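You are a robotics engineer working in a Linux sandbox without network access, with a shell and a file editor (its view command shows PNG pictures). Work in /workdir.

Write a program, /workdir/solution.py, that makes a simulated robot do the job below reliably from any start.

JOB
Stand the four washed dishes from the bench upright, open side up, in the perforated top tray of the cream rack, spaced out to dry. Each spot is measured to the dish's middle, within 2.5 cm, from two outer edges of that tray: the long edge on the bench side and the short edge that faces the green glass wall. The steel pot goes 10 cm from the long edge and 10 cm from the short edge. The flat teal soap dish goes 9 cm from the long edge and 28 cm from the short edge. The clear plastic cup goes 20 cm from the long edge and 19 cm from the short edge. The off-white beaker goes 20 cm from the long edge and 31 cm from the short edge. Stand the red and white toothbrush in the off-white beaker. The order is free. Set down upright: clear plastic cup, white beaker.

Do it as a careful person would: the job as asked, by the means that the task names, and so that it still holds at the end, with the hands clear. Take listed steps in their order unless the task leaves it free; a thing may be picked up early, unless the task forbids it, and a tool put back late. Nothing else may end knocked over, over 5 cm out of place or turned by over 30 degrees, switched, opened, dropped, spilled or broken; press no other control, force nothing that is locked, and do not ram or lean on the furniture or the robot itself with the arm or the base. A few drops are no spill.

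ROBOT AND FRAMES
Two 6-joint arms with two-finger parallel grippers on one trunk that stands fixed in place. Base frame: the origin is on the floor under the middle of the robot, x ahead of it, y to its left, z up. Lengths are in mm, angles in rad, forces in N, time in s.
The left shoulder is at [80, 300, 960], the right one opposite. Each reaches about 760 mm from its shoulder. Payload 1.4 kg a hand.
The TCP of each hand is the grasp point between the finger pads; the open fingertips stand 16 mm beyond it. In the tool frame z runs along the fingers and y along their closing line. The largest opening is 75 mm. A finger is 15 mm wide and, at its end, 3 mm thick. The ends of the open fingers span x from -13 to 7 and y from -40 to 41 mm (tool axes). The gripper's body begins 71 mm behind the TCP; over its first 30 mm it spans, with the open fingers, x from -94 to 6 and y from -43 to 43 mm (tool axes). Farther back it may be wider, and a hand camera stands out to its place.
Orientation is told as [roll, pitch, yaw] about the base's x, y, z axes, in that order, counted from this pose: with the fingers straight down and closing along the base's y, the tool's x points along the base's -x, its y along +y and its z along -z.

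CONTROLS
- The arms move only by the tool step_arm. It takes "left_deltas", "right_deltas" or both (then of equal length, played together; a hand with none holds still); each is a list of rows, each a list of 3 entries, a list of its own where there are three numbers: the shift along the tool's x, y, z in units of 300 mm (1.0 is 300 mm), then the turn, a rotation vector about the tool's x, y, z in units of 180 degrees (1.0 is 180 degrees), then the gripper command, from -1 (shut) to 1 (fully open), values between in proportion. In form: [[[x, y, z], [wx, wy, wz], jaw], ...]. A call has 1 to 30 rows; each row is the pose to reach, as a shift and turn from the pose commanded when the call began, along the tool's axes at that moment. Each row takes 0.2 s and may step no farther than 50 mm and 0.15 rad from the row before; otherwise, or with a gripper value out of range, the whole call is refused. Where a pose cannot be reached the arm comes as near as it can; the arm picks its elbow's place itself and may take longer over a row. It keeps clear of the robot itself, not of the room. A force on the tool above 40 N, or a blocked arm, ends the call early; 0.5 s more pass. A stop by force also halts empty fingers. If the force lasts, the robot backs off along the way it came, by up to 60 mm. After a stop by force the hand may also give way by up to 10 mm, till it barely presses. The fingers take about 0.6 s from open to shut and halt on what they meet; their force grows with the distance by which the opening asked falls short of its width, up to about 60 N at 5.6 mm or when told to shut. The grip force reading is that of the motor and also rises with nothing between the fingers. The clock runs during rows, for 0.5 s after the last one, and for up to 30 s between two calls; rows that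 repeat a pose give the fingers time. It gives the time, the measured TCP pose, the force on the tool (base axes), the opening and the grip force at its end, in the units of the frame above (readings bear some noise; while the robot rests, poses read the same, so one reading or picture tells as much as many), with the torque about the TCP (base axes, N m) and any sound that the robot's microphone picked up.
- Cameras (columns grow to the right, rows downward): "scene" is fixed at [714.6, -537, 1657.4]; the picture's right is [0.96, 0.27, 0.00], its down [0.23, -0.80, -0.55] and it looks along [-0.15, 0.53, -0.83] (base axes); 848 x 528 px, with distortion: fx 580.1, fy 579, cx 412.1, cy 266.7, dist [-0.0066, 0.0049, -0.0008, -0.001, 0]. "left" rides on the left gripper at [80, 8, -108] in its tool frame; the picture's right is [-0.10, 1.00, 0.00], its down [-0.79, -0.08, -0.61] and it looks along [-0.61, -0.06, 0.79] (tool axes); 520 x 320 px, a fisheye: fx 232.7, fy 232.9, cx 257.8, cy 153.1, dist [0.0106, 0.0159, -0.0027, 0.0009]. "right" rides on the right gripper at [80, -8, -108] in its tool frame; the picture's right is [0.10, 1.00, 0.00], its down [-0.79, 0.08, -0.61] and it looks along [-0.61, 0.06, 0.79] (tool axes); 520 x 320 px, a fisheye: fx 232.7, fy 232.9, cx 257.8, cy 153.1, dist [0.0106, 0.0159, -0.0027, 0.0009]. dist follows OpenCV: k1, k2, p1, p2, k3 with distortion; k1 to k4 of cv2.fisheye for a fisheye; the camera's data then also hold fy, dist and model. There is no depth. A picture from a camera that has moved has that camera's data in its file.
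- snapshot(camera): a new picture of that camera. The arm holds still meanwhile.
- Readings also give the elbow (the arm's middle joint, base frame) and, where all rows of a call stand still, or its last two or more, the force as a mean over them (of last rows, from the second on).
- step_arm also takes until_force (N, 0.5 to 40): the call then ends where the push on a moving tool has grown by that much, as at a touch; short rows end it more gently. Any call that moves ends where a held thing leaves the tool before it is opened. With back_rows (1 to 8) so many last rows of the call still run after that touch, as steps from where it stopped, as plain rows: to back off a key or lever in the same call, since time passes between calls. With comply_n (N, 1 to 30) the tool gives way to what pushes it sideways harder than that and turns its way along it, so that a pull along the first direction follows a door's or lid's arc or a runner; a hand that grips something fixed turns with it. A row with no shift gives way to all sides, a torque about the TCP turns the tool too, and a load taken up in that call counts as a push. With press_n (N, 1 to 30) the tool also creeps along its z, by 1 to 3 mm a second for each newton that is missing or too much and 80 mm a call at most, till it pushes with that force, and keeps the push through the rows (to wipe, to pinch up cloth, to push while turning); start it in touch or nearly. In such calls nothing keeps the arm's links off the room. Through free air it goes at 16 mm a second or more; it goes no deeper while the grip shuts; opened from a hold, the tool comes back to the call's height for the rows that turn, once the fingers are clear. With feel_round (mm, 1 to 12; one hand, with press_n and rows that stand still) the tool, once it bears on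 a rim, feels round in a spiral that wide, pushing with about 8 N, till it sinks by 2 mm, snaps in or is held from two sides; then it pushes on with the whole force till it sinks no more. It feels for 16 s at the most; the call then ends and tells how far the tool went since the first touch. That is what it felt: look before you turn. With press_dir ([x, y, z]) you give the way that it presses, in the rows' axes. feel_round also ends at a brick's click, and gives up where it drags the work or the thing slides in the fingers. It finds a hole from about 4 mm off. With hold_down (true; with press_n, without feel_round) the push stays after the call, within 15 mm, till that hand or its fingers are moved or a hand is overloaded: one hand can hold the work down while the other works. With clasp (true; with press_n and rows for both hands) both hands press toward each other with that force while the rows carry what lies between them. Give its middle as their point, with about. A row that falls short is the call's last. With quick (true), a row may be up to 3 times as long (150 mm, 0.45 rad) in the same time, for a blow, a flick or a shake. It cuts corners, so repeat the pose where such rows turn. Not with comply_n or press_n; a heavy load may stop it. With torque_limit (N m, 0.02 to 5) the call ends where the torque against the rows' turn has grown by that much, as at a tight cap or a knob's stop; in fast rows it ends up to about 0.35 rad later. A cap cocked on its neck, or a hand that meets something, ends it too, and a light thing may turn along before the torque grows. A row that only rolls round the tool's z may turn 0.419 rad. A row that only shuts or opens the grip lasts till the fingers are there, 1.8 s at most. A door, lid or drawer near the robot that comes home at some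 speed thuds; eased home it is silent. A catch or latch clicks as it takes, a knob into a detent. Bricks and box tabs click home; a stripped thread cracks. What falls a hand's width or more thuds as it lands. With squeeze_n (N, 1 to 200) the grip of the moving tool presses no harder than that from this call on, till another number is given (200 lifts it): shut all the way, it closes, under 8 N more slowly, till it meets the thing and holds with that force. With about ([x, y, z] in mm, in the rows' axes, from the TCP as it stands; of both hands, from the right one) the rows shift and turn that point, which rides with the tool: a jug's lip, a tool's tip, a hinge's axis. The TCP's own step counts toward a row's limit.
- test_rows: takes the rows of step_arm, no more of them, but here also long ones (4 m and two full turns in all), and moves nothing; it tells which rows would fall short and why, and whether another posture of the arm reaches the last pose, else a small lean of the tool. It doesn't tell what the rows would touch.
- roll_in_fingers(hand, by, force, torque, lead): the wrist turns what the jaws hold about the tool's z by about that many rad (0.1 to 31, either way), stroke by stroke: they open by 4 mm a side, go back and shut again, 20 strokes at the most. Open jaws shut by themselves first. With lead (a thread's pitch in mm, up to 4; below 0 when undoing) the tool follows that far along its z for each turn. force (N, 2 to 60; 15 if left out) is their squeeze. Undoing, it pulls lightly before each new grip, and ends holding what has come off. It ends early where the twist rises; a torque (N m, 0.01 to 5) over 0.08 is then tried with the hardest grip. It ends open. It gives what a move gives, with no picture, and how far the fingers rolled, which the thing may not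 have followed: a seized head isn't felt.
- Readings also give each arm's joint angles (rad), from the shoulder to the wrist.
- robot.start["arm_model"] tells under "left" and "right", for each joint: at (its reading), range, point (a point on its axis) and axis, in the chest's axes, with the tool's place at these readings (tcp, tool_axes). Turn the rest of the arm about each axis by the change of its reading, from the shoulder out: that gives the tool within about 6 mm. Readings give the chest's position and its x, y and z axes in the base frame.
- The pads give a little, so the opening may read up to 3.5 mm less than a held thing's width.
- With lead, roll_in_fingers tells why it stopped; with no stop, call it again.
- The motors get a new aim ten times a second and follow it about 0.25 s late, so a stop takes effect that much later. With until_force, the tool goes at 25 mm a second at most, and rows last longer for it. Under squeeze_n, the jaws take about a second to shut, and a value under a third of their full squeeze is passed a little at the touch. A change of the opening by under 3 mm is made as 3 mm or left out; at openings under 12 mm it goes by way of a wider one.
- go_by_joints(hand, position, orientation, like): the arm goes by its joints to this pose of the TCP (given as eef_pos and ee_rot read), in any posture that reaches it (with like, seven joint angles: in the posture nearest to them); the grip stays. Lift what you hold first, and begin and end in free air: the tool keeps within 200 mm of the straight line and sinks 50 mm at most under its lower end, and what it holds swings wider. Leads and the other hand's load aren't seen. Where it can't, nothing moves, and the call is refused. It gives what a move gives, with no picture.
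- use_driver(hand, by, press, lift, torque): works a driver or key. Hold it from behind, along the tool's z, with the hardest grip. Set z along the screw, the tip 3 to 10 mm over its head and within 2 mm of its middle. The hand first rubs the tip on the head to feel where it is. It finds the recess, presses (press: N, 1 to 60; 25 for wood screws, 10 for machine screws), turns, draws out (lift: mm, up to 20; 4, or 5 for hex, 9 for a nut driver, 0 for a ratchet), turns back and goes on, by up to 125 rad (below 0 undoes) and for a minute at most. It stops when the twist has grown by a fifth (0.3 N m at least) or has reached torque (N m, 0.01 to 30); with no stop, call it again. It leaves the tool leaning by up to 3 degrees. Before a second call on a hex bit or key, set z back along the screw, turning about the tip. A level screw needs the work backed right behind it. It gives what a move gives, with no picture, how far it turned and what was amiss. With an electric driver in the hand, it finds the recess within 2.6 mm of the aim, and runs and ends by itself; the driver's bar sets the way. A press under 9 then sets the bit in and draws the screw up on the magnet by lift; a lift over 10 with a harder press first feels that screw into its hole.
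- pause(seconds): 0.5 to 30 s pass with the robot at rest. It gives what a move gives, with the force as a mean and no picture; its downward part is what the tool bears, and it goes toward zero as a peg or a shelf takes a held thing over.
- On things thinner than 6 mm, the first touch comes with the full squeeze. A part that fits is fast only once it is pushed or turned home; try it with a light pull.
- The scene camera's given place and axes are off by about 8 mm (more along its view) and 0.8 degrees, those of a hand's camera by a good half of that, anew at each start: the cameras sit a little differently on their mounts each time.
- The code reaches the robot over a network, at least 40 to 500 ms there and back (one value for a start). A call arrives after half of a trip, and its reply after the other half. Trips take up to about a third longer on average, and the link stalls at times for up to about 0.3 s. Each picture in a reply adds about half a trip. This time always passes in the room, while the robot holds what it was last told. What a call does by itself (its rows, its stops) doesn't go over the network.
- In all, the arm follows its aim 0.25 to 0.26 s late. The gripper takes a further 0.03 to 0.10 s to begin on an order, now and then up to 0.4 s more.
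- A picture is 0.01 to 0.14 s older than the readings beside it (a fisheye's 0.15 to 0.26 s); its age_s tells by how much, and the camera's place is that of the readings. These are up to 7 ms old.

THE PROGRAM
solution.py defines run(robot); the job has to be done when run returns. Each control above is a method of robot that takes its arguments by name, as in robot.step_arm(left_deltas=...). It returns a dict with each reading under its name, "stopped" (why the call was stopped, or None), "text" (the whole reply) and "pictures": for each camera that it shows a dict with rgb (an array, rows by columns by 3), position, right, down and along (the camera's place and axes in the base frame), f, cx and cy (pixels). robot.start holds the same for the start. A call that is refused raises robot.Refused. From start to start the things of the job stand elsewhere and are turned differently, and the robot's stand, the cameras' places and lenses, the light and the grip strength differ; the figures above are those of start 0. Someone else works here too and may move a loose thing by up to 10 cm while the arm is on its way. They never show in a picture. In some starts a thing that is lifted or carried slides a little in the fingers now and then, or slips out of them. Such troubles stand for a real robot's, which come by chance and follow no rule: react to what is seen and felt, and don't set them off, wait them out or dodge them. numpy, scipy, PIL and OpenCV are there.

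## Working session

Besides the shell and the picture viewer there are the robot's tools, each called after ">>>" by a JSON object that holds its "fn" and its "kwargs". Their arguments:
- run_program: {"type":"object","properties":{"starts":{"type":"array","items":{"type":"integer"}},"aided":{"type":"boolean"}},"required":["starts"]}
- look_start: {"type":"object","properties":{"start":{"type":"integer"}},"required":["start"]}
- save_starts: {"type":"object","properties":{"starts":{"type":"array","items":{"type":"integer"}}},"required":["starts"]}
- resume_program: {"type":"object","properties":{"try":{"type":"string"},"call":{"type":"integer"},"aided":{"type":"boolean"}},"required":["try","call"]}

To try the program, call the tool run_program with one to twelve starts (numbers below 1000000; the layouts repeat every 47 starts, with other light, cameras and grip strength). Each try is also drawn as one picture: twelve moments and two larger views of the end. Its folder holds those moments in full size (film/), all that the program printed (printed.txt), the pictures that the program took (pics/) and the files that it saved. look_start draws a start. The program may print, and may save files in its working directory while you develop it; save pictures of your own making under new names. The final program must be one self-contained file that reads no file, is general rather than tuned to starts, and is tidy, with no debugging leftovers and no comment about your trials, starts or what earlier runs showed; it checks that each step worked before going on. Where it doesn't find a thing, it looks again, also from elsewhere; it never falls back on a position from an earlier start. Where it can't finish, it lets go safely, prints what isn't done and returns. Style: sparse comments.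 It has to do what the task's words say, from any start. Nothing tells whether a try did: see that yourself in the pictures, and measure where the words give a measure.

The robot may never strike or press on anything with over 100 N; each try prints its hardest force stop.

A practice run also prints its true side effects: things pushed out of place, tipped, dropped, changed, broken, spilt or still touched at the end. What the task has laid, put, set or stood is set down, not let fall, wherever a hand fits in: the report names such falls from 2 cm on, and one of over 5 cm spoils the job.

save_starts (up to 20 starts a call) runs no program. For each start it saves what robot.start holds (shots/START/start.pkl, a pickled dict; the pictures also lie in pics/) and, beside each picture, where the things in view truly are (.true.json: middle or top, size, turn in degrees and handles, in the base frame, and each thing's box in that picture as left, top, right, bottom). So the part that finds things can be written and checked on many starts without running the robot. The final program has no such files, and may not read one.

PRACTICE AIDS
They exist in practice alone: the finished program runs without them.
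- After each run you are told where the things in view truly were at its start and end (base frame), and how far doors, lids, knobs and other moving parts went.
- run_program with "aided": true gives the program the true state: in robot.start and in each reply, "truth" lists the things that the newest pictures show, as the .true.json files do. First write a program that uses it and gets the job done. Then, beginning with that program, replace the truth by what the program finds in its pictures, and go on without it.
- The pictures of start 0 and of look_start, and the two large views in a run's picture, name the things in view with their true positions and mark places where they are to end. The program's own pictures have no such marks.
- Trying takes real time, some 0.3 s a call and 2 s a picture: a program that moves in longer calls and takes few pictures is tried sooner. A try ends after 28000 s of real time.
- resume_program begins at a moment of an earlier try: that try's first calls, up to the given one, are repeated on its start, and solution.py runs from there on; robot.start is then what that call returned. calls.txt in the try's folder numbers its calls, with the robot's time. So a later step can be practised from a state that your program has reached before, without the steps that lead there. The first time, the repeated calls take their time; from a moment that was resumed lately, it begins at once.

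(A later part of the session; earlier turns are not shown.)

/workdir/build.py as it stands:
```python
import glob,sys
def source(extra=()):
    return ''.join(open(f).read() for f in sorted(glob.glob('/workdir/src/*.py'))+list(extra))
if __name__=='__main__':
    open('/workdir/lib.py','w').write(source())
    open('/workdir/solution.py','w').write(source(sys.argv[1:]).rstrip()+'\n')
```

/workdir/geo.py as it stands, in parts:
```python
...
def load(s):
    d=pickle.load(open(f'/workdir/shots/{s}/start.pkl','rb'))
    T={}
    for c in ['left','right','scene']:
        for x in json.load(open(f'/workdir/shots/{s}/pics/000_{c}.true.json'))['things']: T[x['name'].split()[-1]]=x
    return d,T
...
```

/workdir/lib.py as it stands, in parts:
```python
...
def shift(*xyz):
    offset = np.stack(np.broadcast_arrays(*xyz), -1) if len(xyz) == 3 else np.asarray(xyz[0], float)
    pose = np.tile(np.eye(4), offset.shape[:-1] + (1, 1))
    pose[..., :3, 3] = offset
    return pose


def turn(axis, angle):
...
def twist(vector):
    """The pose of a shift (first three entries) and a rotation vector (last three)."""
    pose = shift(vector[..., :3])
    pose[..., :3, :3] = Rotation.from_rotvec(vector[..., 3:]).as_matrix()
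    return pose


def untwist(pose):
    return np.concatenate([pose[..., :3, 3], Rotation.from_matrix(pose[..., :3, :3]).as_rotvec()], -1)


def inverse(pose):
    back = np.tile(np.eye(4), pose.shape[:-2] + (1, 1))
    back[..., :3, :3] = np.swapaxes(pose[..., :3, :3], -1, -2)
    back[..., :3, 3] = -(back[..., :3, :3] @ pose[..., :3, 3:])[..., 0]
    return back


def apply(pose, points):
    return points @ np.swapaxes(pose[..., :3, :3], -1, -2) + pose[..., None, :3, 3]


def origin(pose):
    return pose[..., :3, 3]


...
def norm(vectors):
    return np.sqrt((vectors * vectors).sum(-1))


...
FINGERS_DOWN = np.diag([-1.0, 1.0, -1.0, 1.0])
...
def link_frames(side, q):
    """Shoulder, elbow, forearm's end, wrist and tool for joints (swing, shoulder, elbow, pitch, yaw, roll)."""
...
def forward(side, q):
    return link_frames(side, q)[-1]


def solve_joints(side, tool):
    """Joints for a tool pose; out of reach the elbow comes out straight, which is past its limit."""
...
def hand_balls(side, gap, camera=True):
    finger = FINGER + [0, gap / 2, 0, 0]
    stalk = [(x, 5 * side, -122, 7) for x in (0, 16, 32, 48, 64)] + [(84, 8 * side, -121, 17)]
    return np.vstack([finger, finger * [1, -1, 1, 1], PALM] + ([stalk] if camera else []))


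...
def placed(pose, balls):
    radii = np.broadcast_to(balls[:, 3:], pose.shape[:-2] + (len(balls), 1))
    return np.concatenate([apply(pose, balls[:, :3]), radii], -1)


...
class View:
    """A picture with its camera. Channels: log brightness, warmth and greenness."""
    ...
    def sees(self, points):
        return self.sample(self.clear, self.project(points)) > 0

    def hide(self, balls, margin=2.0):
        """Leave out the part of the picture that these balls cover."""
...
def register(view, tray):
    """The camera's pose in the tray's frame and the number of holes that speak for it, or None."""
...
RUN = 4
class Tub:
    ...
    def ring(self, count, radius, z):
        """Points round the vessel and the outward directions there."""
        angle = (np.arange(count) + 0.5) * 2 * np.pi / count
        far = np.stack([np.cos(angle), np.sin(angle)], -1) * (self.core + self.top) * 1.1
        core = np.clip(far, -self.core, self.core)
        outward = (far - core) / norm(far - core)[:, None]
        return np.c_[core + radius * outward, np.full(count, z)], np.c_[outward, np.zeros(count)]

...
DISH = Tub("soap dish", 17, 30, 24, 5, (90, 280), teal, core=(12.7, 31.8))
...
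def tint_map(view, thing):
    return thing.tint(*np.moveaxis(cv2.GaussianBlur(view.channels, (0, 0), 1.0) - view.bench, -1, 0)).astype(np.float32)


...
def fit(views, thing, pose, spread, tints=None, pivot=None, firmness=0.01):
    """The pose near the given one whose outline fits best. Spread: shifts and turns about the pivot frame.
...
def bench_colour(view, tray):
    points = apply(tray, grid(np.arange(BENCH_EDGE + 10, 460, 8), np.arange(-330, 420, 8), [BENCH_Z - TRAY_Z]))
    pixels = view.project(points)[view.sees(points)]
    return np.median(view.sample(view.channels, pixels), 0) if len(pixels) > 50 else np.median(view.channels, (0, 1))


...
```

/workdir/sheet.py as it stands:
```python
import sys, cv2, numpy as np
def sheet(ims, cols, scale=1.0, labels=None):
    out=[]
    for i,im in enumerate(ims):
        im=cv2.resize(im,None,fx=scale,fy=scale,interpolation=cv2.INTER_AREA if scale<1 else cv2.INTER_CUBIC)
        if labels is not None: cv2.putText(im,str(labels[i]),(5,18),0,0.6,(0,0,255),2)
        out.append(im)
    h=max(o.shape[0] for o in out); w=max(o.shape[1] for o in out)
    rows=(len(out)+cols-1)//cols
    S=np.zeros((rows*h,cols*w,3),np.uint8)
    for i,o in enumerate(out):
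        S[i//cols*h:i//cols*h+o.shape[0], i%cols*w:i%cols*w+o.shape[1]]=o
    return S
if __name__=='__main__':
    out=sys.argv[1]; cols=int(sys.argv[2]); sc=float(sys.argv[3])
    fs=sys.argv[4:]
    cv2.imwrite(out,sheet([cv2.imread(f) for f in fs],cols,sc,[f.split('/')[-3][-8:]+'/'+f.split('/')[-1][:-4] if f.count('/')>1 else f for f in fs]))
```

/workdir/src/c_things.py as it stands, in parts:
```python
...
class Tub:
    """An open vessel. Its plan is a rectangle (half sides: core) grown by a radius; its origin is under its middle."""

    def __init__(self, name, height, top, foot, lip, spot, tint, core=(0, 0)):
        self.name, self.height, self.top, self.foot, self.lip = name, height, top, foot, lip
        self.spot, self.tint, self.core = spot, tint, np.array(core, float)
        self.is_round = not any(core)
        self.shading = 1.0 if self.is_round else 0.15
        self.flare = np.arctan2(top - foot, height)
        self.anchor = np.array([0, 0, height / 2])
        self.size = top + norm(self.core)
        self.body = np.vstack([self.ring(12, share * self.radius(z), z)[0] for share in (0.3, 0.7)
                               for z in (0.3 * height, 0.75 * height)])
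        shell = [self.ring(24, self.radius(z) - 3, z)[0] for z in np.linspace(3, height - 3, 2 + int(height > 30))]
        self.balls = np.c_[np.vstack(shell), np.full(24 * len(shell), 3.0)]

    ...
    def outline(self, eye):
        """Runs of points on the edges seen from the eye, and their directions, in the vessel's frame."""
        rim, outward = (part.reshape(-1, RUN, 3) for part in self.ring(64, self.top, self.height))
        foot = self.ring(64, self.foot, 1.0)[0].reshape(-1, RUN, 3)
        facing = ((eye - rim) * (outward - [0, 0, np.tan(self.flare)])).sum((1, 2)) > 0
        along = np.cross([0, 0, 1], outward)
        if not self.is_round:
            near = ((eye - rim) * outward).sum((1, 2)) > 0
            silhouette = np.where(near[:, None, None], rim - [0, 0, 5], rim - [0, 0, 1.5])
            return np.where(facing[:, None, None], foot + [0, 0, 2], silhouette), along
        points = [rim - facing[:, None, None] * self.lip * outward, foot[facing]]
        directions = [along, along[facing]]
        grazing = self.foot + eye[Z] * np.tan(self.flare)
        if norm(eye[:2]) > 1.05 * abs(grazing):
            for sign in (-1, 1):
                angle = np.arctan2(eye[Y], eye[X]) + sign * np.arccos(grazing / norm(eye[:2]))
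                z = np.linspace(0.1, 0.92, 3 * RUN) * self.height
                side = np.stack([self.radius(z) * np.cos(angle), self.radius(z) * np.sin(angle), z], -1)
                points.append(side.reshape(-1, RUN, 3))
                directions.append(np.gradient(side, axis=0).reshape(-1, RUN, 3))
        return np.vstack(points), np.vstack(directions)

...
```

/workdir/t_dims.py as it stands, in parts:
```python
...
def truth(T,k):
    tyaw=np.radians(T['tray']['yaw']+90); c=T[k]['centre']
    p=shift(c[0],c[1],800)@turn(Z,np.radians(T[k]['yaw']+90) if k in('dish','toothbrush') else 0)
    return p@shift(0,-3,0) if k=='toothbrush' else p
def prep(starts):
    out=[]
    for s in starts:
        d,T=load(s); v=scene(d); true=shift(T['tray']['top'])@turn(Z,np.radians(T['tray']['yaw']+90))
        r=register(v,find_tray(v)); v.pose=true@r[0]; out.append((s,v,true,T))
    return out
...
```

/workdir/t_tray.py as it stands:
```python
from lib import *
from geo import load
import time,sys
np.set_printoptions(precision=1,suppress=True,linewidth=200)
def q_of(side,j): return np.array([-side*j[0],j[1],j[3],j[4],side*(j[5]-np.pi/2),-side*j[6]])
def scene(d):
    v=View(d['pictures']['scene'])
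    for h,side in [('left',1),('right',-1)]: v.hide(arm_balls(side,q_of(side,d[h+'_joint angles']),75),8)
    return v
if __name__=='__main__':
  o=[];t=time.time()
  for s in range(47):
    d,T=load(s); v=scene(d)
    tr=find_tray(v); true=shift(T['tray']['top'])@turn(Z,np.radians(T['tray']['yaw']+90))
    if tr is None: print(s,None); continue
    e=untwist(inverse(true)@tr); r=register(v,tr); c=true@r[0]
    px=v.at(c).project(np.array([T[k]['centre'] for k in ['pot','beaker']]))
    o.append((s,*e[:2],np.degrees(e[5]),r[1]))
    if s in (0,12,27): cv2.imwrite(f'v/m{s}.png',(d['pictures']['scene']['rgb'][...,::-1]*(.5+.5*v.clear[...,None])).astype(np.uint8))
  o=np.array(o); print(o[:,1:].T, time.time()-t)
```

View /workdir/v/a.png

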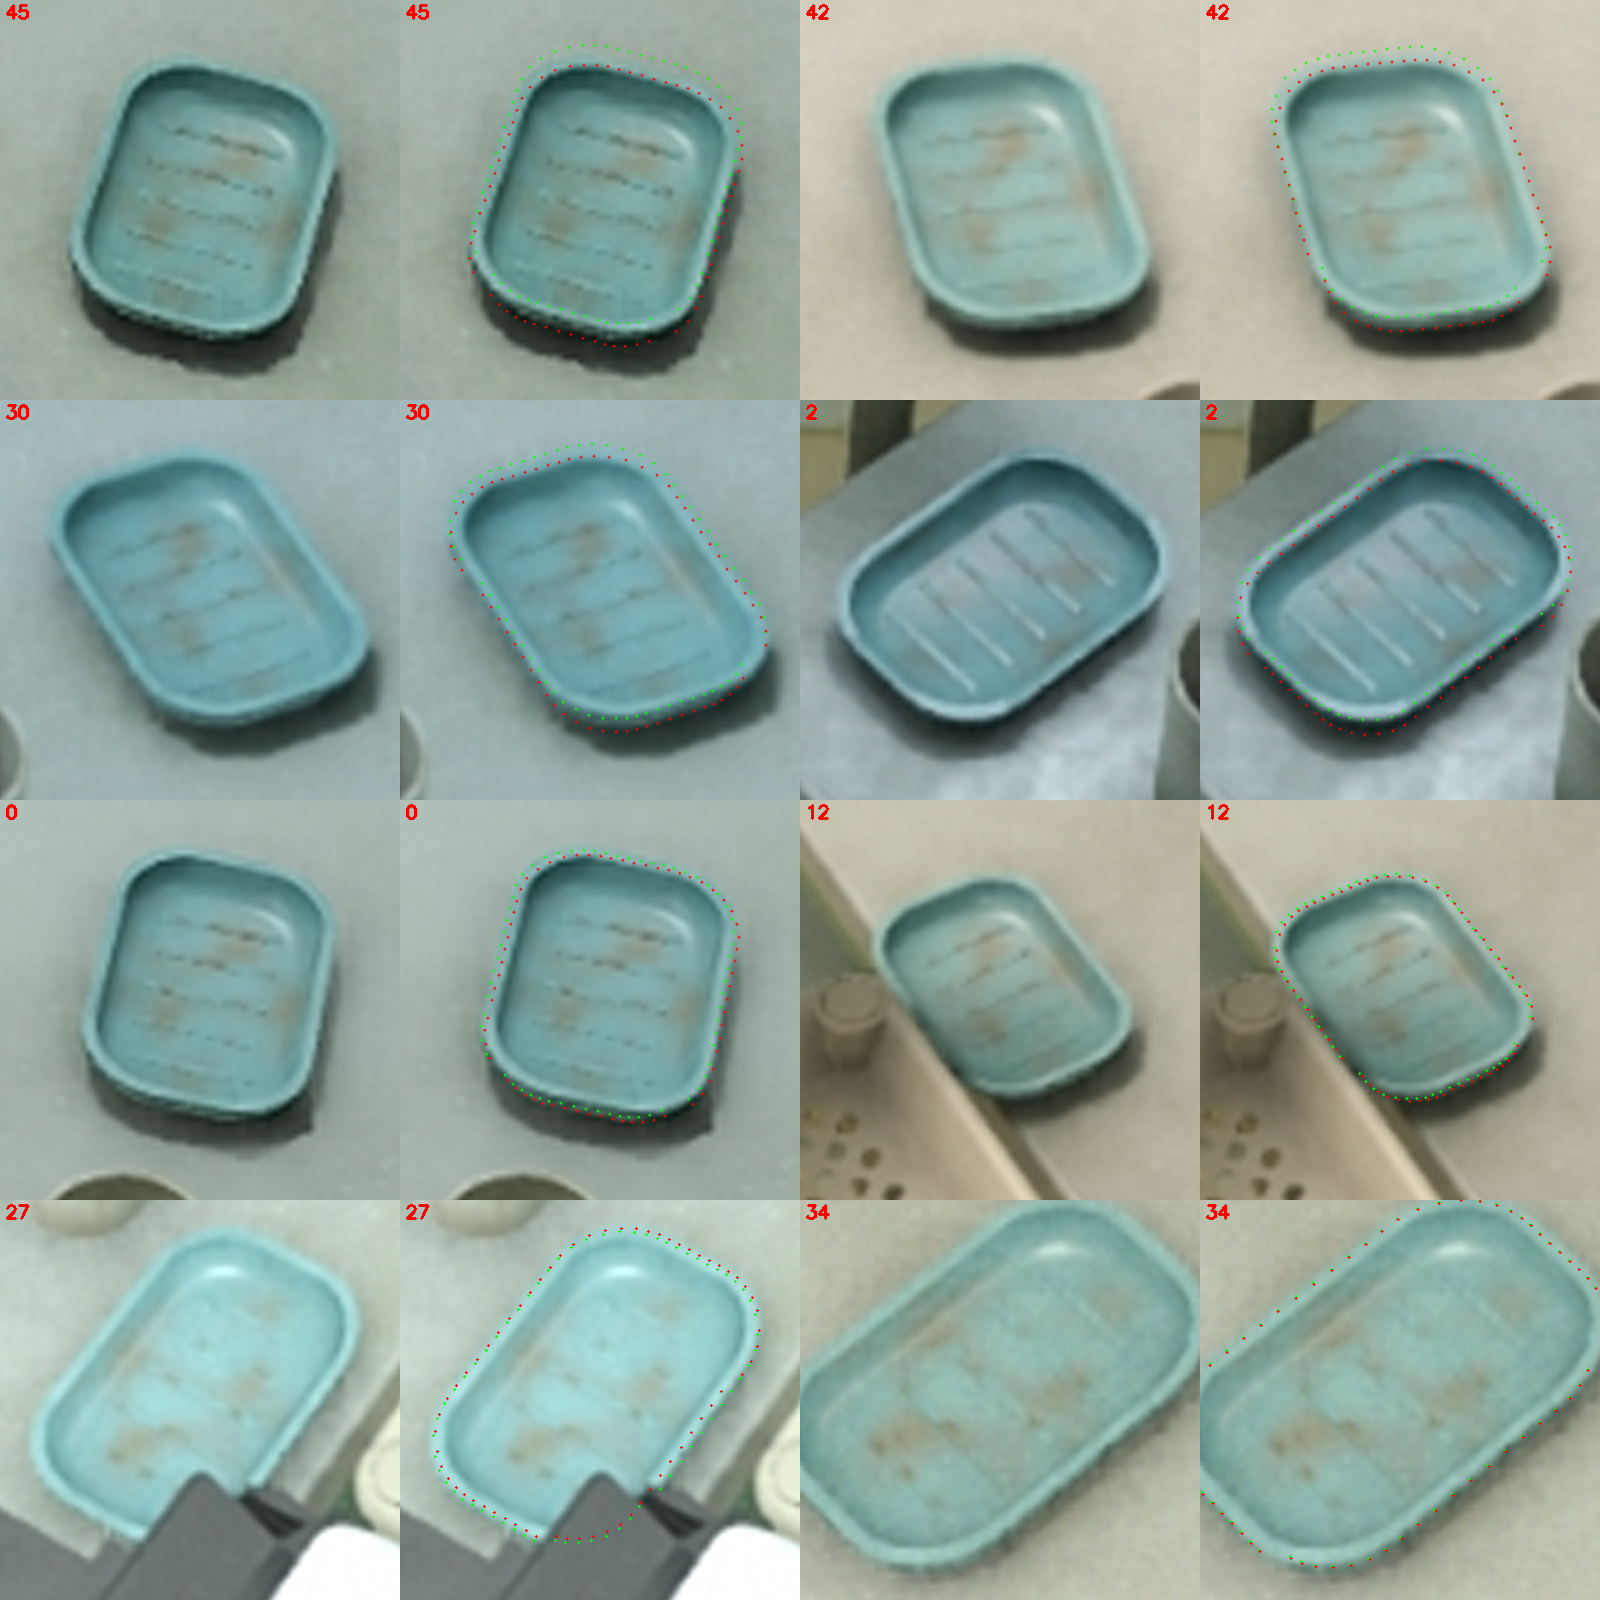

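```bash
cd /workdir && cat > t_dish2.py <<'EOF'
from t_dims import *
import lib
np.set_printoptions(precision=2)
D=prep(range(0,40))
def make(inner,shading,zin,rin,zn,zf):
    def outline(eye):
        self=DISH
        rim, outward = (part.reshape(-1, RUN, 3) for part in self.ring(64, self.top, self.height))
        along = np.cross([0, 0, 1], outward)
        near = ((eye - rim) * outward).sum((1, 2)) > 0
        sil=np.where(near[:, None, None], rim - [0, 0, zn], rim - [0, 0, zf])
        if not inner: return sil,along
        inn=self.ring(64,rin,zin)[0].reshape(-1,RUN,3)
        return np.vstack([sil,inn]),np.vstack([along,along])
    DISH.outline=outline; DISH.shading=shading
for cfg in [(0,.15,0,0,5,1.5),(1,.4,16,25,4,1.5),(1,1,16,25,4,1.5),(1,.4,16,24,3,2),(1,.6,15,24.5,3,2.5)]:
    make(*cfg); R=[]
    for s,v,tr,T in D:
        v.bench=bench_colour(v,tr); true=truth(T,'dish')
        if v.sees(apply(true,DISH.balls[:,:3])).mean()<.8: continue
        p,q,n=fit([v],DISH,true@shift(2,-2,0),(4,4,0,0,0,.05),[tint_map(v,DISH)])
        e=untwist(inverse(true)@p); R.append((e[0],e[1],np.degrees(e[5]),q))
    R=np.array(R); print(cfg,R.mean(0),R.std(0),np.sort(norm(R[:,:2]))[-6:],R[:,3].min())
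EOF
python3 t_dish2.py
```

```text
(0, 0.15, 0, 0, 5, 1.5) [ 1.42 -1.1   0.05  0.66] [1.04 1.91 0.6  0.05] [3.85 3.89 4.25 4.46 4.83 6.24] 0.5143757692972819
(1, 0.4, 16, 25, 4, 1.5) [-0.23 -0.02 -0.13  0.54] [0.66 1.37 0.5  0.03] [2.43 2.44 2.84 3.29 3.41 3.56] 0.40948131425040113
(1, 1, 16, 25, 4, 1.5) [-0.34  0.19 -0.11  0.55] [0.68 1.13 0.47 0.03] [1.9  2.14 2.46 2.79 3.31 3.42] 0.42524793488638746
(1, 0.4, 16, 24, 3, 2) [-0.02 -1.19 -0.01  0.5 ] [1.16 2.   0.81 0.03] [3.44 3.47 3.57 3.61 4.02 4.2 ] 0.38019071118584996
(1, 0.6, 15, 24.5, 3, 2.5) [-0.23 -0.94 -0.09  0.52] [1.04 2.1  0.61 0.04] [3.43 3.71 3.79 3.95 4.04 5.18] 0.3874645165034703
```

```bash
cd /workdir && python3 - <<'EOF'
p='src/c_things.py'; s=open(p).read()
old=s[s.index("        if not self.is_round:\n            near"):s.index("        points = [rim - facing")]
new='''        if not self.is_round:
            near = ((eye - rim) * outward).sum((1, 2)) > 0
            outer = np.where(near[:, None, None], rim - [0, 0, 4], rim - [0, 0, 1.5])
            return np.vstack([outer, rim - self.lip * outward - [0, 0, 1]]), np.vstack([along, along])
'''
s=s.replace(old,new)
s=s.replace("        self.shading = 1.0 if self.is_round else 0.15\n","")
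s=s.replace('''its origin is under its middle."""

    def __init__(self, name, height''','''its origin is under its middle."""

    shading = 1.0

    def __init__(self, name, height''')
open(p,'w').write(s)
EOF
python3 build.py; (timeout 500 python3 t_search.py 0 47 > /tmp/ts.txt 2>&1 &) ; cat an5.py | head -80; cat runs/005_start6/calls.txt | head -20; ls runs/005_start6 runs/004_start0 runs/006_start0
```

```text
from lat import *
from sheet import sheet
cams=pickle.load(open('cams.pkl','rb'))
def sharp(z,c=None,xr=None,yr=None):
    A=[]
    for cam,cc,yaw,T in cams:
        g=np.log(cam.rgb.mean(-1).astype(np.float32)+10)
        A.append(rectify(cam,z,cc if c is None else c,yaw if c is None else 0,xr,yr,.5,g))
    m=np.median([a-a.mean() for a in A],0); m=cv2.GaussianBlur(m,(0,0),1); return (np.gradient(m)[0]**2+np.gradient(m)[1]**2).mean()*1e5,m
print([(z,round(sharp(z,None,(100,136),(155,192))[0],1)) for z in range(844,862,2)])
print([(z,round(sharp(z,(0,0),(170,230),(-200,-100))[0],1), 170+.5*np.abs(np.diff(sharp(z,(0,0),(170,230),(-200,-100))[1].mean(0))).argmax()) for z in range(855,900,5)])
ims=[]
a=np.median([rectify(cam,852,c,yaw,(60,200),(100,220),1/3.) for cam,c,yaw,T in cams],0).astype(np.uint8)[...,::-1].copy()
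for x in range(60,200,10):
    for y in range(100,220,10): cv2.circle(a,((x-60)*3,(y-100)*3),1 if x%50 or y%50 else 3,(0,0,255),-1)
ims.append(a)
for name,z,r in [('dish',817,(70,60)),('dish',804,(70,60)),('toothbrush',806,(100,86))]:
    a=np.median([rectify(cam,z,T[name]['centre'],yaw,(-r[0],r[0]),(-r[1],r[1]),r[0]/210) for cam,c,yaw,T in cams],0).astype(np.uint8)[...,::-1].copy()
    for x in range(-r[0],r[0],10):
        for y in range(-80,81,10): cv2.circle(a,(int((x+r[0])*210/r[0]),int((y+r[1])*210/r[0])),1 if x%50 or y%50 else 3,(255,0,0),-1)
    ims.append(a)
def crop(f,x,y,w=70,h=60): return cv2.resize(cv2.imread(f'runs/004_start0/pics/{f}.png')[y:y+h*2,x:x+w*2][::-1,::-1],(420,360),interpolation=cv2.INTER_CUBIC)
ims+= [crop('032_left',200,20),crop('052_right',160,0,84,72),crop('056_right',200,0),crop('029_left',175,5)]
cv2.imwrite('v/a.png',sheet(ims,4))
1 1.8 s step_arm
2 3.8 s step_arm
3 10.5 s step_arm
4 13.3 s step_arm
5 13.4 s snapshot
6 20.1 s step_arm
7 25.1 s step_arm
8 25.2 s snapshot
9 31.7 s step_arm
10 31.8 s snapshot
11 38.5 s step_arm
12 41.9 s step_arm
13 42.0 s snapshot
14 47.5 s step_arm
15 47.6 s snapshot
16 53.3 s step_arm
17 53.4 s snapshot
18 60.1 s step_arm
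19 65.1 s step_arm
20 65.2 s snapshot
runs/004_start0:
calls.txt
film
film.png
log.pkl
pics
printed.txt
solution.py

runs/005_start6:
calls.txt
film
film.png
log.pkl
pics
printed.txt
solution.py

runs/006_start0:
calls.txt
film
film.png
log.pkl
pics
printed.txt
solution.py
```

```bash
cd /workdir && python3 - <<'EOF'
import pickle
L=pickle.load(open('runs/005_start6/log.pkl','rb'))
print(type(L),len(L))
def desc(x,d=0):
    if isinstance(x,dict): return {k:desc(v,d+1) for k,v in x.items()}
    if hasattr(x,'shape') and x.size>20: return ('arr',x.shape)
    if isinstance(x,(list,tuple)) and len(x)>8: return ('list',len(x))
    if isinstance(x,(list,tuple)): return [desc(v,d+1) for v in x]
    if isinstance(x,str): return x[:60]
    return x
import pprint
pprint.pprint(desc(L[1]) if isinstance(L,list) else desc(L),width=200,compact=True)
d=pickle.load(open('shots/0/start.pkl','rb'))
print(d.keys()); pprint.pprint(d['arm_model'],width=200,compact=True)
EOF
```

```text
<class 'list'> 112
['move',
 {'chest axes': [[1.0, 0.0, 0.0], [0.0, 1.0, 0.0], [0.0, 0.0, 1.0]],
  'chest position': [-0.1, 0.1, 960.0],
  'left_ee_rot': [0.0, -0.299, 0.0],
  'left_eef_pos': [398.4, 300.7, 987.2],
  'left_elbow': [118.2, 300.0, 1221.0],
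  'left_finger_force': 0.0,
  'left_finger_gap': 75.1,
  'left_joint angles': [-0.003, 0.143, 0.0, 1.634, 1.066, 1.569, -0.003],
  'left_moment': [0.02, -0.03, -0.02],
  'left_wrist_force': [1.6, 0.1, 0.1],
  'pictures': {},
  "right joints allow a turn about the tool's z of": [2.094, -2.094],
  'right_ee_rot': [-0.002, -0.293, 0.002],
  'right_eef_pos': [399.5, -301.1, 988.2],
  'right_elbow': [119.9, -300.0, 1221.0],
  'right_finger_force': 0.0,
  'right_finger_gap': 75.1,
  'right_joint angles': [-0.003, 0.152, 0.0, 1.621, 1.075, 1.571, -0.003],
  'right_moment': [-0.02, -0.08, -0.04],
  'right_wrist_force': [1.9, 1.1, -0.6],
  'stopped': None,
  'text': 'time_s: 3.8\nleft_eef_pos: [398.4, 300.7, 987.2]\nleft_ee_rot:',
  'time_s': 3.8,
  'truth': [{'centre': [728.0, -260.0, 826.0], 'foot_top_z': [800.0, 852.0], 'name': 'steel pot', 'size': [138.0, 135.0, 52.0], 'tilt': 0, 'yaw': -90.0},
            {'name': 'top rack tray', 'size': [320.0, 210.0], 'top': [440.0, -50.0, 820.0], 'yaw': -90.0},
            {'centre': [653.0, 245.0, 808.0], 'foot_top_z': [800.0, 817.0], 'name': 'soap dish', 'size': [122.0, 82.0, 17.0], 'tilt': 0, 'yaw': -90.0},
            {'centre': [697.0, -110.0, 835.0], 'foot_top_z': [800.0, 870.0], 'name': 'clear dosing cup', 'size': [62.0, 60.0, 70.0], 'tilt': 0, 'yaw': -90.0},
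            {'centre': [718.0, 38.0, 843.0], 'foot_top_z': [800.0, 885.0], 'name': 'white beaker', 'size': [62.0, 60.0, 85.0], 'tilt': 0, 'yaw': 62.0},
            {'centre': [715.0, -47.0, 805.0], 'foot_top_z': [799.0, 811.0], 'name': 'old toothbrush', 'size': [17.0, 11.0, 175.0], 'tilt': 90, 'yaw': -90.0}]},
 {'h': 'right',
  'q0': array([ 0.00467732,  0.46802353,  1.62621119,  1.04231908, -0.0089783 ,
       -0.0043228 ]),
  'q1': array([ 0.        ,  0.13687787,  1.63030969,  1.07440509,  0.        ,
       -0.        ])}]
dict_keys(['stopped', 'text', 'time_s', 'left_eef_pos', 'left_ee_rot', 'left_wrist_force', 'left_moment', 'left_finger_gap', 'left_finger_force', 'left_joint angles', 'left_elbow', 'right_eef_pos', 'right_ee_rot', 'right_wrist_force', 'right_moment', 'right_finger_gap', 'right_finger_force', 'right_joint angles', 'right_elbow', 'chest position', 'chest axes', 'pictures', 'arm_model'])
{'left': {'at': [0.00681, 0.46478, 0.0, 1.62787, 1.04615, 1.57621, -0.00314],
          'axis': [[0.0, 0.0, -1.0], [0.0069, 1.0, 0.0], [0.0, 0.0, 0.0], [0.0069, 1.0, 0.0], [0.0069, 1.0, 0.0], [1.0, -0.0069, 0.0026], [-0.0027, -0.0054, 1.0]],
          'point': [[60.0, 300.0, -40.9], [80.0, 299.8, 0.0], [80.0, 299.8, 0.0], [198.3, 299.0, 236.0], [440.6, 297.4, 165.9], [480.3, 297.1, 92.0], [440.9, 297.6, 56.6]],
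          'range': [[-2.58309, 3.01942], [-1.53589, 2.05949], [0.0, 0.0], [0.03491, 3.05433], [-1.53589, 1.53589], [0.03491, 3.10669], [-2.05949, 2.05949]],
          'slides': [False, False, False, False, False, False, False],
          'tcp': [397.3, 298.7, -74.6],
          'tool_axes': [[-0.9999, 0.01, -0.0026], [0.01, 0.9999, 0.0054], [0.0027, 0.0054, -1.0]]},
 'right': {'at': [0.00436, 0.46827, 0.0, 1.62804, 1.04441, 1.5769, -0.00349],
           'axis': [[0.0, 0.0, 1.0], [-0.0044, 1.0, 0.0], [0.0, 0.0, 0.0], [-0.0044, 1.0, 0.0], [-0.0044, 1.0, 0.0], [-1.0, -0.0044, -0.0011], [0.0011, -0.006, -1.0]],
           'point': [[60.0, -300.0, -40.9], [80.0, -299.9, 0.0], [80.0, -299.9, 0.0], [199.1, -299.4, 235.6], [441.2, -298.3, 164.6], [480.8, -298.1, 90.7], [441.3, -298.5, 55.3]],
           'range': [[-2.58309, 3.01942], [-1.53589, 2.05949], [0.0, 0.0], [0.03491, 3.05433], [-1.53589, 1.53589], [0.03491, 3.10669], [-2.05949, 2.05949]],
           'slides': [False, False, False, False, False, False, False],
           'tcp': [397.4, -299.7, -75.7],
           'tool_axes': [[-1.0, -0.008, -0.001], [-0.008, 1.0, -0.006], [0.0011, -0.006, -1.0]]}}
```

```bash
cd /workdir && sed -n 1,200p runs/005_start6/solution.py | tail -90; cat an2.py an3.py | head -120
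```

```text
import numpy as np
from scipy.spatial.transform import Rotation as Rot
DOWN=np.diag([-1.,1.,-1.])
def rotv(v): return Rot.from_rotvec(v).as_matrix()
def rz(a): return rotv([0,0,a])
def ry(a): return rotv([0,a,0])
def rx(a): return rotv([a,0,0])
def read_rot(rpy): return Rot.from_euler('xyz',rpy).as_matrix()@DOWN
def tool_rot(head,tilt,spin=0.): return rz(head)@ry(-tilt)@DOWN@rz(spin)
REF=np.array([[0,0,1.],[0,1,0],[-1,0,0]])
L1,L2,BEND=264.,np.hypot(245,60),np.arctan2(60,245)
def ik(side,p,R):
    w=p-166.3*R[...,2]-44*R[...,0]-[60,300*side,960]
    az=np.arctan2(w[...,1],w[...,0]); c,s=np.cos(az),np.sin(az)
    A=R@REF.T
    fw=c[...,None]*A[...,0,:]+s[...,None]*A[...,1,:]; sd=c[...,None]*A[...,1,:]-s[...,None]*A[...,0,:]
    psi=np.arcsin(np.clip(sd[...,0],-1,1)); phi=np.arctan2(-A[...,2,0],fw[...,0]); rho=np.arctan2(-sd[...,2],sd[...,1])
    r=np.hypot(w[...,0],w[...,1])-20-74*np.cos(phi); z=w[...,2]+74*np.sin(phi); d=np.hypot(r,z)
    e=np.arccos(np.clip((d*d-L1*L1-L2*L2)/(2*L1*L2),-1,1))
    q2=np.arctan2(r,z)-np.arctan2(L2*np.sin(e),L1+L2*np.cos(e)); q4=e+BEND
    return np.stack([az,q2,q4,phi-q2-q4+np.pi/2,psi,rho],-1),d
def fk6(side,q):
    az,q2,q4,q5,psi,rho=q; a=q2+q4-np.pi/2; phi=a+q5
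    w=np.array([20,0,0])+ry(q2)@[0,0,264]+ry(a)@[245,0,60]+ry(phi)@[74,0,0]
    R=rz(az)@ry(phi)@rz(psi)@rx(rho)@REF
    return rz(az)@w+[60,300*side,960]+166.3*R[:,2]+44*R[:,0],R
def q_of(side,j): return np.array([-side*j[0],j[1],j[3],j[4],side*(j[5]-np.pi/2),-side*j[6]])
def ok(q,d): return (d<508)&(abs(q[...,1])<1.5)&(q[...,2]<2.95)&(abs(q[...,3])<1.47)&(abs(q[...,4])<1.45)&(abs(q[...,5])<2.0)
import pickle
def run(robot):
    log=[]; st=dict(robot.start); rng=np.random.default_rng(1)
    tr=[t for t in st['truth'] if 'tray' in t['name']][0]; c=np.array(tr['top'])
    cmd={h:(np.array(st[h+'_eef_pos']),read_rot(st[h+'_ee_rot'])) for h in ['left','right']}
    def go(h,q1):
        s=1 if h=='left' else -1; p0,R0=cmd[h]; q0,_=ik(s,p0,R0)
        n=int(np.abs((q1-q0)*[1.6,1.8,1.6,1,1,1]).sum()/.13)+2
        P=[fk6(s,q0+(q1-q0)*k/n) for k in range(1,n+1)]
        if min(p[2] for p,R in P[1:])<min(915,p0[2]-5): return False
        for i in range(0,n,30):
            p0,R0=cmd[h]
            rows=[[list(R0.T@(p-p0)/300),list(Rot.from_matrix(R0.T@R).as_rotvec()/np.pi),1] for p,R in P[i:i+30]]
            r=robot.step_arm(**{h+'_deltas':rows}); st.update(r); cmd[h]=P[i:i+30][-1]
            if r['stopped']: print(r['stopped'])
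        log.append(('move',r,dict(h=h,q0=q0,q1=q1)))
        return True
    def snap(c):
        r=robot.snapshot(camera=c); log.append(('snap',r,dict(st={k:v for k,v in st.items() if k!='pictures'})))
    for h,s in [('left',1),('right',-1)]:
        go(h,ik(s,np.array([397,300*s,990]),tool_rot(0,.3))[0])
    for h,s in [('left',1),('right',-1)]:
        n=0
        while n<26:
            p=np.array([rng.uniform(300,680),rng.uniform(-150,300)*s,rng.uniform(940,1080)])
            az=np.arctan2(p[1]-300*s,p[0]-60)
            R=tool_rot(az+rng.uniform(-.6,.6),rng.uniform(0,1.),rng.uniform(-1.9,1.9)); q,d=ik(s,p,R)
            if not ok(q,d*1.02) or abs(q[3])>1.35 or abs(q[5])>1.85: continue
            cam=p+R@[80,8*s,-108]; v=c-cam; v/=np.linalg.norm(v)
            if cam[2]<950 or (R.T@v)@[-.2,0,.98]<.8 or v[2]>-.55: continue
            if not go(h,q): continue
            snap(h); n+=1
            if n%9==0: snap('scene')
        go(h,ik(s,np.array([330,400*s,1020]),tool_rot(.3*s,.4))[0])
    pickle.dump(log,open('log.pkl','wb'))
from lat import *
from ik import *
np.set_printoptions(precision=1,suppress=True,linewidth=200)
out=pickle.load(open('an1.pkl','rb'))
def grav(q):
    # unit gravity torques from point masses
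    def U(q):
        az,q2,q4,q5,psi,rho=q; a=q2+q4-np.pi/2; phi=a+q5
        e=ry(q2)@[0,0,264]; j=e+ry(a)@[245,0,60]; p,R=fk6(1,q); g=p-110*R[:,2]-40*R[:,0]
        return (1.2*e[2]+.9*j[2]+1.*g[2])*9.81e-3
    return -np.array([(U(q+1e-4*np.eye(6)[i])-U(q))/1e-4 for i in range(6)])
for key,D in out.items():
    side=1 if key[1]=='left' else -1
    for d in D: d['g']=grav(d['q'])
    for mode in ['off','off+grav','off+grav+back','off+gain']:
        def res(v):
            o=[]
            for d in D:
                dq=v[:6].copy()
                if 'grav' in mode: dq+=v[12:18]*d['g']
                if 'back' in mode: dq+=v[18:24]*np.sign(d['dq'])
                if 'gain' in mode: dq+=v[12:18]*(d['q']-[0,.2,1.6,.8,0,0])
                p0,R0=fk6(side,d['q']); p1,R1=fk6(side,d['q']+dq)
                cp,cR=d['cam']; lp=R0.T@(cp-p0); lR=R0.T@cR
                mp=p1+R1@(lp+v[6:9]); mR=R1@rotv(v[9:12])@lR
                o.append(np.r_[cp+d['x'][:3]-mp, np.degrees(Rot.from_matrix(rotv(d['x'][3:])@cR@mR.T).as_rotvec())*3])
            return np.array(o)
        sig=np.r_[[.05]*6,[5]*3,[.007]*3,[.02]*12]
        r=least_squares(lambda v:np.r_[res(v).ravel(),v/sig],np.zeros(24),loss='soft_l1',x_scale=sig)
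        v=r.x; e=res(v)
        print(key,mode,'mad',np.median(abs(e),0)*1.48/[1,1,1,3,3,3],'dq',np.degrees(v[:6]),'cam',v[6:9],np.degrees(v[9:12]),'g',np.degrees(v[12:18]).round(2).tolist(),np.degrees(v[18:]).round(2).tolist() if 'back' in mode else '')
from geo import *
from ik import *
from sheet import sheet
log=pickle.load(open('runs/006_start0/log.pkl','rb'))
ims=[];hs=[]
def ortho(cam,p,R,ax,lvl,S=2.4):
    us=np.arange(-200,30,1/S); vs=np.arange(-110,110,1/S); U,V=np.meshgrid(us,vs)
    L=np.zeros(U.shape+(3,)); L[...,2]=U; L[...,ax]=V; L[...,1-ax]=lvl
    uv=cam.project(L@R.T+p).astype(np.float32)
    im=cv2.remap((255*(cam.rgb/255.)**.55).astype(np.uint8),uv[...,0],uv[...,1],cv2.INTER_CUBIC)[...,::-1].copy()
    for u in range(-200,30,20):
        for v in range(-100,110,20): cv2.circle(im,(int((u+200)*S),int((v+110)*S)),2 if (u or v) else 4,(0,0,255) if u and v else (255,0,0),-1)
    return im
k=0
for tag,r,kw in log:
    st=kw['st']; p=np.array(st['right_eef_pos']); R=read_rot(st['right_ee_rot'])
    if 'scene' in r['pictures']:
        cam=Cam(r['pictures']['scene']); ims.append(ortho(cam,p,R,1 if k<3 else 0,0)); k+=1
    else: hs.append((255*(r['pictures']['right']['rgb'][...,::-1]/255.)**.6).astype(np.uint8))
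cv2.imwrite('v/a.png',sheet(ims,3)); cv2.imwrite('v/b.png',sheet(hs,3,1.2))
```

View /workdir/runs/004_start0/pics/032_left.png

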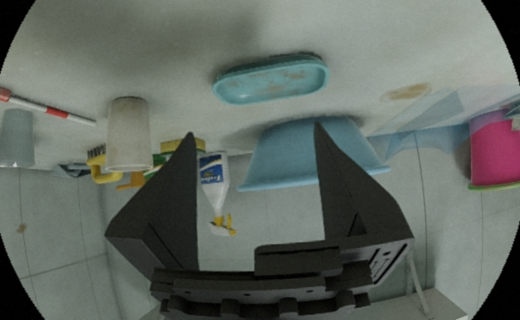

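```bash
cd /workdir && cat /tmp/ts.txt; cat > t_cal.py <<'EOF'
from t_tray import *
import pickle
np.set_printoptions(precision=2)
OUT={}
for s in (6,12):
    L=pickle.load(open(f'runs/005_start{s}/log.pkl','rb')); d,T=load(s)
    tray=shift(T['tray']['top'])@turn(Z,np.radians(T['tray']['yaw']+90))
    for h,side in [('left',1),('right',-1)]:
        tool0=shift(d[h+'_eef_pos']); tool0[:3,:3]=Rotation.from_euler('xyz',d[h+'_ee_rot']).as_matrix(); tool0=tool0@FINGERS_DOWN
        mount=inverse(tool0)@View(d['pictures'][h]).pose
        print(h,origin(mount),untwist(inverse(tool0)@forward(side,q_of(side,d[h+'_joint angles']))))
        R=[];mv=None;t=time.time()
        for tag,r,kw in L:
            if tag=='move': mv=(r,kw); continue
            if h not in r['pictures']: continue
            v=View(r['pictures'][h]); tool=v.pose@inverse(mount); q=solve_joints(side,tool)
            v.hide(placed(tool,hand_balls(side,75,False)),3)
            g=register(v,tray)
            if g is None: print('none'); continue
            R.append(dict(q=q,cam=g[0],votes=g[1],cmd=mv[1]['q1'],q0=mv[1]['q0'],read=q_of(side,mv[0][h+'_joint angles']),force=mv[0][h+'_wrist_force'],err=untwist(inverse(v.pose)@tray@g[0])))
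        print(s,h,len(R),time.time()-t,[int(r['votes']) for r in R]); OUT[s,side]=(tray,mount,R)
pickle.dump(OUT,open('cal.pkl','wb'))
EOF
python3 t_cal.py
```

```text
0 pot [-0.73  0.34  0.    0.35  0.25]
2 pot [-1.34  0.89  0.    0.27  0.22]
6 dish [-2.16  3.    0.49  0.54  0.  ]
9 pot [ 0.44 -0.42  0.    0.33  0.23]
9 toothbrush [-1.2   0.51 -3.06  0.42  0.24]
11 cup [1.29 0.71 0.   0.32 0.26]
12 toothbrush [3.1  2.68 0.42 0.35 0.28]
22 pot [-0.93  0.51  0.    0.34  0.24]
22 cup [ 21.55 184.17   0.     0.42   0.42]
30 dish [-1.58 -3.33  0.65  0.55  0.  ]
30 cup [-1.42 -2.85  0.    0.37  0.3 ]
32 dish [ 5.74 -1.94  0.34  0.49  0.  ]
36 cup [-0.76 -1.09  0.    0.42  0.42]
36 toothbrush [ 2.27  1.03 -0.04  0.43  0.33]
38 cup [0.84 0.1  0.   0.45 0.36]
42 dish [-0.76 -4.4   0.53  0.54  0.  ]
44 pot [ 1.21 -1.39  0.    0.31  0.22]
44 toothbrush [-1.02 -0.57 -3.63  0.39  0.22]
45 dish [ 0.18 -6.06  0.    0.54  0.  ]
46 cup [0.94 0.43 0.   0.39 0.3 ]
pot mean [-0.42  0.26  0.    0.42  0.2 ] sd [0.68 0.93 0.   0.08 0.08] min merit [0.27 0.3  0.31 0.31] max false [0.27 0.27 0.28 0.29]
beaker mean [ 0.1  -0.16  0.    0.55  0.22] sd [0.55 0.82 0.   0.08 0.05] min merit [0.39 0.4  0.41 0.42] max false [0.3  0.32 0.32 0.32]
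dish mean [-0.23 -0.16 -0.1   0.53  0.01] sd [1.15 1.61 0.46 0.03 0.05] min merit [0.42 0.46 0.47 0.48] max false [0.   0.   0.   0.34]
cup mean [1.18 3.88 0.   0.47 0.28] sd [ 3.07 26.6   0.    0.05  0.07] min merit [0.32 0.37 0.37 0.39] max false [0.37 0.38 0.42 0.42]
toothbrush mean [-0.29 -0.2  -0.79  0.48  0.28] sd [1.33 0.89 0.84 0.06 0.03] min merit [0.35 0.36 0.39 0.39] max false [0.33 0.33 0.33 0.36]
103.36496019363403
left [  79.02    8.66 -107.98] [-0.19 -0.26  0.02 -0.   -0.   -0.  ]
none
none
none
6 left 23 2.1110916137695312 [172, 253, 163, 219, 204, 68, 142, 98, 252, 248, 249, 162, 111, 245, 136, 184, 232, 74, 226, 110, 232, 191, 262]
right [  79.93   -7.84 -106.83] [ 0.17 -0.54  0.17  0.    0.    0.  ]
none
none
none
6 right 23 2.093059778213501 [180, 189, 240, 72, 144, 241, 69, 123, 230, 229, 233, 223, 195, 150, 242, 193, 239, 144, 112, 111, 155, 98, 199]
left [  80.78    9.12 -108.12] [ 0.25 -0.2   0.4  -0.    0.   -0.  ]
none
none
none
none
none
none
12 left 20 2.225022315979004 [176, 135, 185, 68, 187, 187, 156, 222, 161, 237, 130, 164, 176, 191, 180, 114, 182, 128, 207, 216]
right [  79.98   -8.14 -106.36] [ 0.21  0.39  0.14  0.   -0.    0.  ]
none
none
none
12 right 23 2.0940771102905273 [219, 208, 132, 116, 268, 172, 235, 193, 197, 256, 201, 212, 74, 93, 207, 217, 123, 189, 243, 261, 226, 180, 244]
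```

```bash
cd /workdir && cat > t_cal2.py <<'EOF'
from t_tray import *
import pickle
np.set_printoptions(precision=2)
OUT=pickle.load(open('cal.pkl','rb'))
def lever(side,q):
    f=link_frames(side,q); hand=apply(f[4],np.array([[-40,0,-110.]]))[...,0,:]
    out=np.stack([np.cos(q[...,0]),np.sin(q[...,0]),0*q[...,0]],-1)
    r=lambda p,k:((p-origin(f[k]))*out).sum(-1)/1000
    return np.stack([1.2*r(origin(f[1]),0)+.9*r(origin(f[2]),0)+r(hand,0), .9*r(origin(f[2]),1)+r(hand,1), r(hand,2)],-1)*9.81
# friction
for key,(tray,mount,R) in OUT.items():
    side=key[1]
    e=np.degrees([r['cmd']-r['q'] for r in R]); s=np.sign([r['cmd']-r['q0'] for r in R]); g=np.array([lever(side,r['q']) for r in R])
    print(key)
    for j in range(6):
        A=np.c_[s[:,j],np.ones(len(R))]
        if j in(1,2,3): A=np.c_[A,g[:,j-1]-g[:,j-1].mean()]
        c=np.linalg.lstsq(A,e[:,j],rcond=None)[0]; print('  ',j,c,'res',np.std(e[:,j]-A@c).round(2), (g[:,j-1].mean().round(1),g[:,j-1].std().round(1)) if j in (1,2,3) else '')
def solve(side,tray,mount,R,flex):
    q=np.array([r['q'] for r in R]); cam=np.array([r['cam'] for r in R]); g=lever(side,q)
    sig=np.r_[[.04]*6,[5]*3,[.007]*3,[flex]*3]
    def tool(v,q): 
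        dq=np.tile(v[:6],(len(q),1)); dq[:,1:4]+=v[12:15]*lever(side,q); return forward(side,q+dq)
    def res(v): return untwist(inverse(tray@cam)@tool(v,q)@mount@twist(v[6:12]))/[1.2,1.2,1.2,.004,.004,.004]
    v=least_squares(lambda v:np.r_[res(v).ravel(),v/sig],np.zeros(15),loss='soft_l1',x_scale=sig).x
    return v,res(v),lambda q:tool(v,q)
rng=np.random.default_rng(0)
for key,(tray,mount,R) in OUT.items():
    side=key[1]
    test=solve_joints(side,np.array([shift(690,200*side,830)@turn(Y,-.8)@FINGERS_DOWN,shift(400,0,850)@turn(Z,-.7*side)@turn(Y,-.6)@FINGERS_DOWN]))
    for flex in (1e-6,.002):
        v,e,f=solve(side,tray,mount,R,flex)
        print(key,flex,np.degrees(v[:6]),v[6:9],np.degrees(v[9:12]),np.degrees(v[12:]),'mad',np.median(abs(e),0)*1.48, 'max',abs(e).max(0))
        ref=origin(f(test)); print('    ref',(ref-origin(forward(side,test))).ravel())
        for n in (6,9,12):
            E=np.array([(origin(solve(side,tray,mount,[R[i] for i in rng.choice(len(R),n,False)],flex)[2](test))-ref).ravel() for _ in range(8)])
            print('    ',n,np.sqrt((E**2).mean(0)))
EOF
python3 t_cal2.py
```

```text
(6, 1)
   0 [ 0.19 -0.14] res 0.15 
   1 [0.49 0.11 0.06] res 0.3 (np.float64(7.0), np.float64(1.7))
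   2 [ 0.51 -0.22 -0.41] res 0.5 (np.float64(5.2), np.float64(0.2))
   3 [0.32 0.19 0.55] res 0.34 (np.float64(0.5), np.float64(0.2))
   4 [0.21 0.01] res 0.15 
   5 [ 0.28 -0.07] res 0.16 
(6, -1)
   0 [0.17 0.03] res 0.13 
   1 [0.47 0.11 0.04] res 0.16 (np.float64(5.9), np.float64(1.3))
   2 [ 0.43 -0.25 -0.07] res 0.21 (np.float64(5.2), np.float64(0.2))
   3 [ 0.47 -0.07  0.26] res 0.23 (np.float64(0.6), np.float64(0.3))
   4 [0.35 0.05] res 0.17 
   5 [0.34 0.03] res 0.15 
(12, 1)
   0 [ 0.27 -0.03] res 0.26 
   1 [0.41 0.14 0.01] res 0.3 (np.float64(6.3), np.float64(1.8))
   2 [ 0.3  -0.25  0.6 ] res 0.42 (np.float64(5.2), np.float64(0.2))
   3 [ 0.19 -0.06 -0.69] res 0.2 (np.float64(0.5), np.float64(0.2))
   4 [0.21 0.01] res 0.26 
   5 [ 0.46 -0.1 ] res 0.21 
(12, -1)
   0 [ 0.16 -0.06] res 0.11 
   1 [ 0.53  0.06 -0.01] res 0.2 (np.float64(6.5), np.float64(1.8))
   2 [ 0.46 -0.24 -0.63] res 0.28 (np.float64(5.2), np.float64(0.2))
   3 [0.33 0.   0.01] res 0.24 (np.float64(0.6), np.float64(0.2))
   4 [0.29 0.16] res 0.18 
   5 [ 0.33 -0.02] res 0.18 
(6, 1) 1e-06 [-1.52 -0.59  0.85 -1.14  2.72 -1.32] [-0.63 -2.02 -4.37] [-0.09  0.48  0.24] [ 0. -0.  0.] mad [1.19 1.79 1.42 0.73 1.22 1.27] max [3.46 5.38 2.27 4.9  1.95 2.75]
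    ref [ -0.45 -10.21   4.12  -3.16  -4.13   1.94]
     6 [0.38 1.03 4.24 0.6  0.54 3.08]
     9 [0.48 1.02 3.82 0.61 0.38 2.85]
     12 [0.28 0.76 2.26 0.54 0.33 1.66]
(6, 1) 0.002 [-1.53 -1.49  0.56 -0.8   2.72 -1.32] [-0.62 -3.15 -3.  ] [-0.12  0.51  0.25] [0.1  0.03 0.04] mad [1.1  1.06 1.08 0.43 1.32 1.22] max [3.22 4.62 2.62 5.13 2.36 2.92]
    ref [ -1.93 -10.03   0.25  -3.48  -3.95   2.67]
     6 [0.94 1.77 4.36 1.38 0.37 2.68]
     9 [0.48 0.82 3.83 0.37 0.56 1.94]
     12 [0.39 0.57 2.01 0.49 0.14 1.41]
(6, -1) 1e-06 [ 0.09  1.03 -1.01  1.73 -0.59 -1.57] [-3.46 -0.39 11.72] [-0.37 -0.19 -0.15] [-0.  0.  0.] mad [0.81 0.84 1.44 0.75 0.66 0.49] max [4.78 2.26 2.34 1.65 1.5  1.5 ]
    ref [-3.83 -2.62 -8.28 -0.53 -3.41 -5.05]
     6 [0.5  1.85 1.58 0.65 1.38 1.18]
     9 [0.37 1.42 1.33 0.4  1.25 0.91]
     12 [0.17 0.49 0.99 0.24 0.36 0.73]
(6, -1) 0.002 [ 0.09  1.23 -2.24  1.73 -0.58 -1.56] [-3.47 -0.57 11.98] [-0.36 -0.19 -0.15] [-0.04  0.23  0.08] mad [0.59 0.94 1.09 0.73 0.62 0.67] max [4.61 2.23 2.1  1.36 1.54 1.86]
    ref [-3.5  -2.59 -5.6   0.12 -2.86 -3.53]
     6 [0.78 1.2  2.92 0.96 0.7  1.32]
     9 [0.64 0.54 2.69 0.52 0.5  1.65]
     12 [0.66 0.54 1.95 0.47 0.64 0.64]
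(12, 1) 1e-06 [ 0.38 -0.06  0.53  0.04 -0.95 -0.71] [1.07 3.4  4.41] [ 0.12 -0.11 -0.13] [0. 0. 0.] mad [0.79 1.21 1.01 0.99 1.   1.12] max [3.06 2.26 1.91 2.3  2.08 1.77]
    ref [-2.02  1.33 -3.23 -2.65  1.94 -2.58]
     6 [0.21 1.03 3.62 0.37 0.67 2.74]
     9 [0.27 1.25 1.97 0.57 0.67 1.46]
     12 [0.2  0.41 1.81 0.25 0.26 1.37]
(12, 1) 0.002 [ 0.38 -0.21  0.27  0.08 -0.96 -0.7 ] [1.05 3.25 4.56] [ 0.11 -0.11 -0.13] [0.02 0.05 0.02] mad [0.8  1.15 1.09 1.01 1.02 1.08] max [3.08 2.34 1.86 2.29 2.   1.82]
    ref [-2.44  1.4  -4.48 -2.67  1.95 -2.61]
     6 [0.78 1.16 3.36 0.56 0.76 2.63]
     9 [0.34 1.08 1.89 0.41 0.66 1.63]
     12 [0.26 0.49 1.2  0.16 0.35 0.84]
(12, -1) 1e-06 [ 1.2  -0.14  0.44 -0.63 -2.11 -0.71] [ 2.13 -0.24 -6.35] [ 0.24  0.02 -0.04] [0. 0. 0.] mad [0.75 1.   0.67 1.15 0.82 1.24] max [1.84 1.7  2.5  3.8  2.   2.54]
    ref [-0.97  6.69  0.63 -1.88  2.13 -0.11]
     6 [0.33 1.02 2.28 0.59 0.74 1.53]
     9 [0.35 0.63 0.93 0.69 0.24 0.73]
     12 [0.1  0.32 0.71 0.18 0.22 0.51]
(12, -1) 0.002 [ 1.21 -0.85  0.33 -0.6  -2.13 -0.69] [ 1.95 -0.48 -5.75] [ 0.25  0.03 -0.04] [0.09 0.03 0.07] mad [0.84 0.84 0.64 0.89 0.64 1.49] max [2.07 1.56 1.9  3.17 3.16 2.66]
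    ref [-2.3   6.5  -3.9  -2.23  1.87 -0.42]
     6 [0.86 0.84 2.42 0.73 0.42 1.12]
     9 [0.42 0.54 1.62 0.28 0.36 0.83]
     12 [0.35 0.31 1.34 0.19 0.19 0.51]
```

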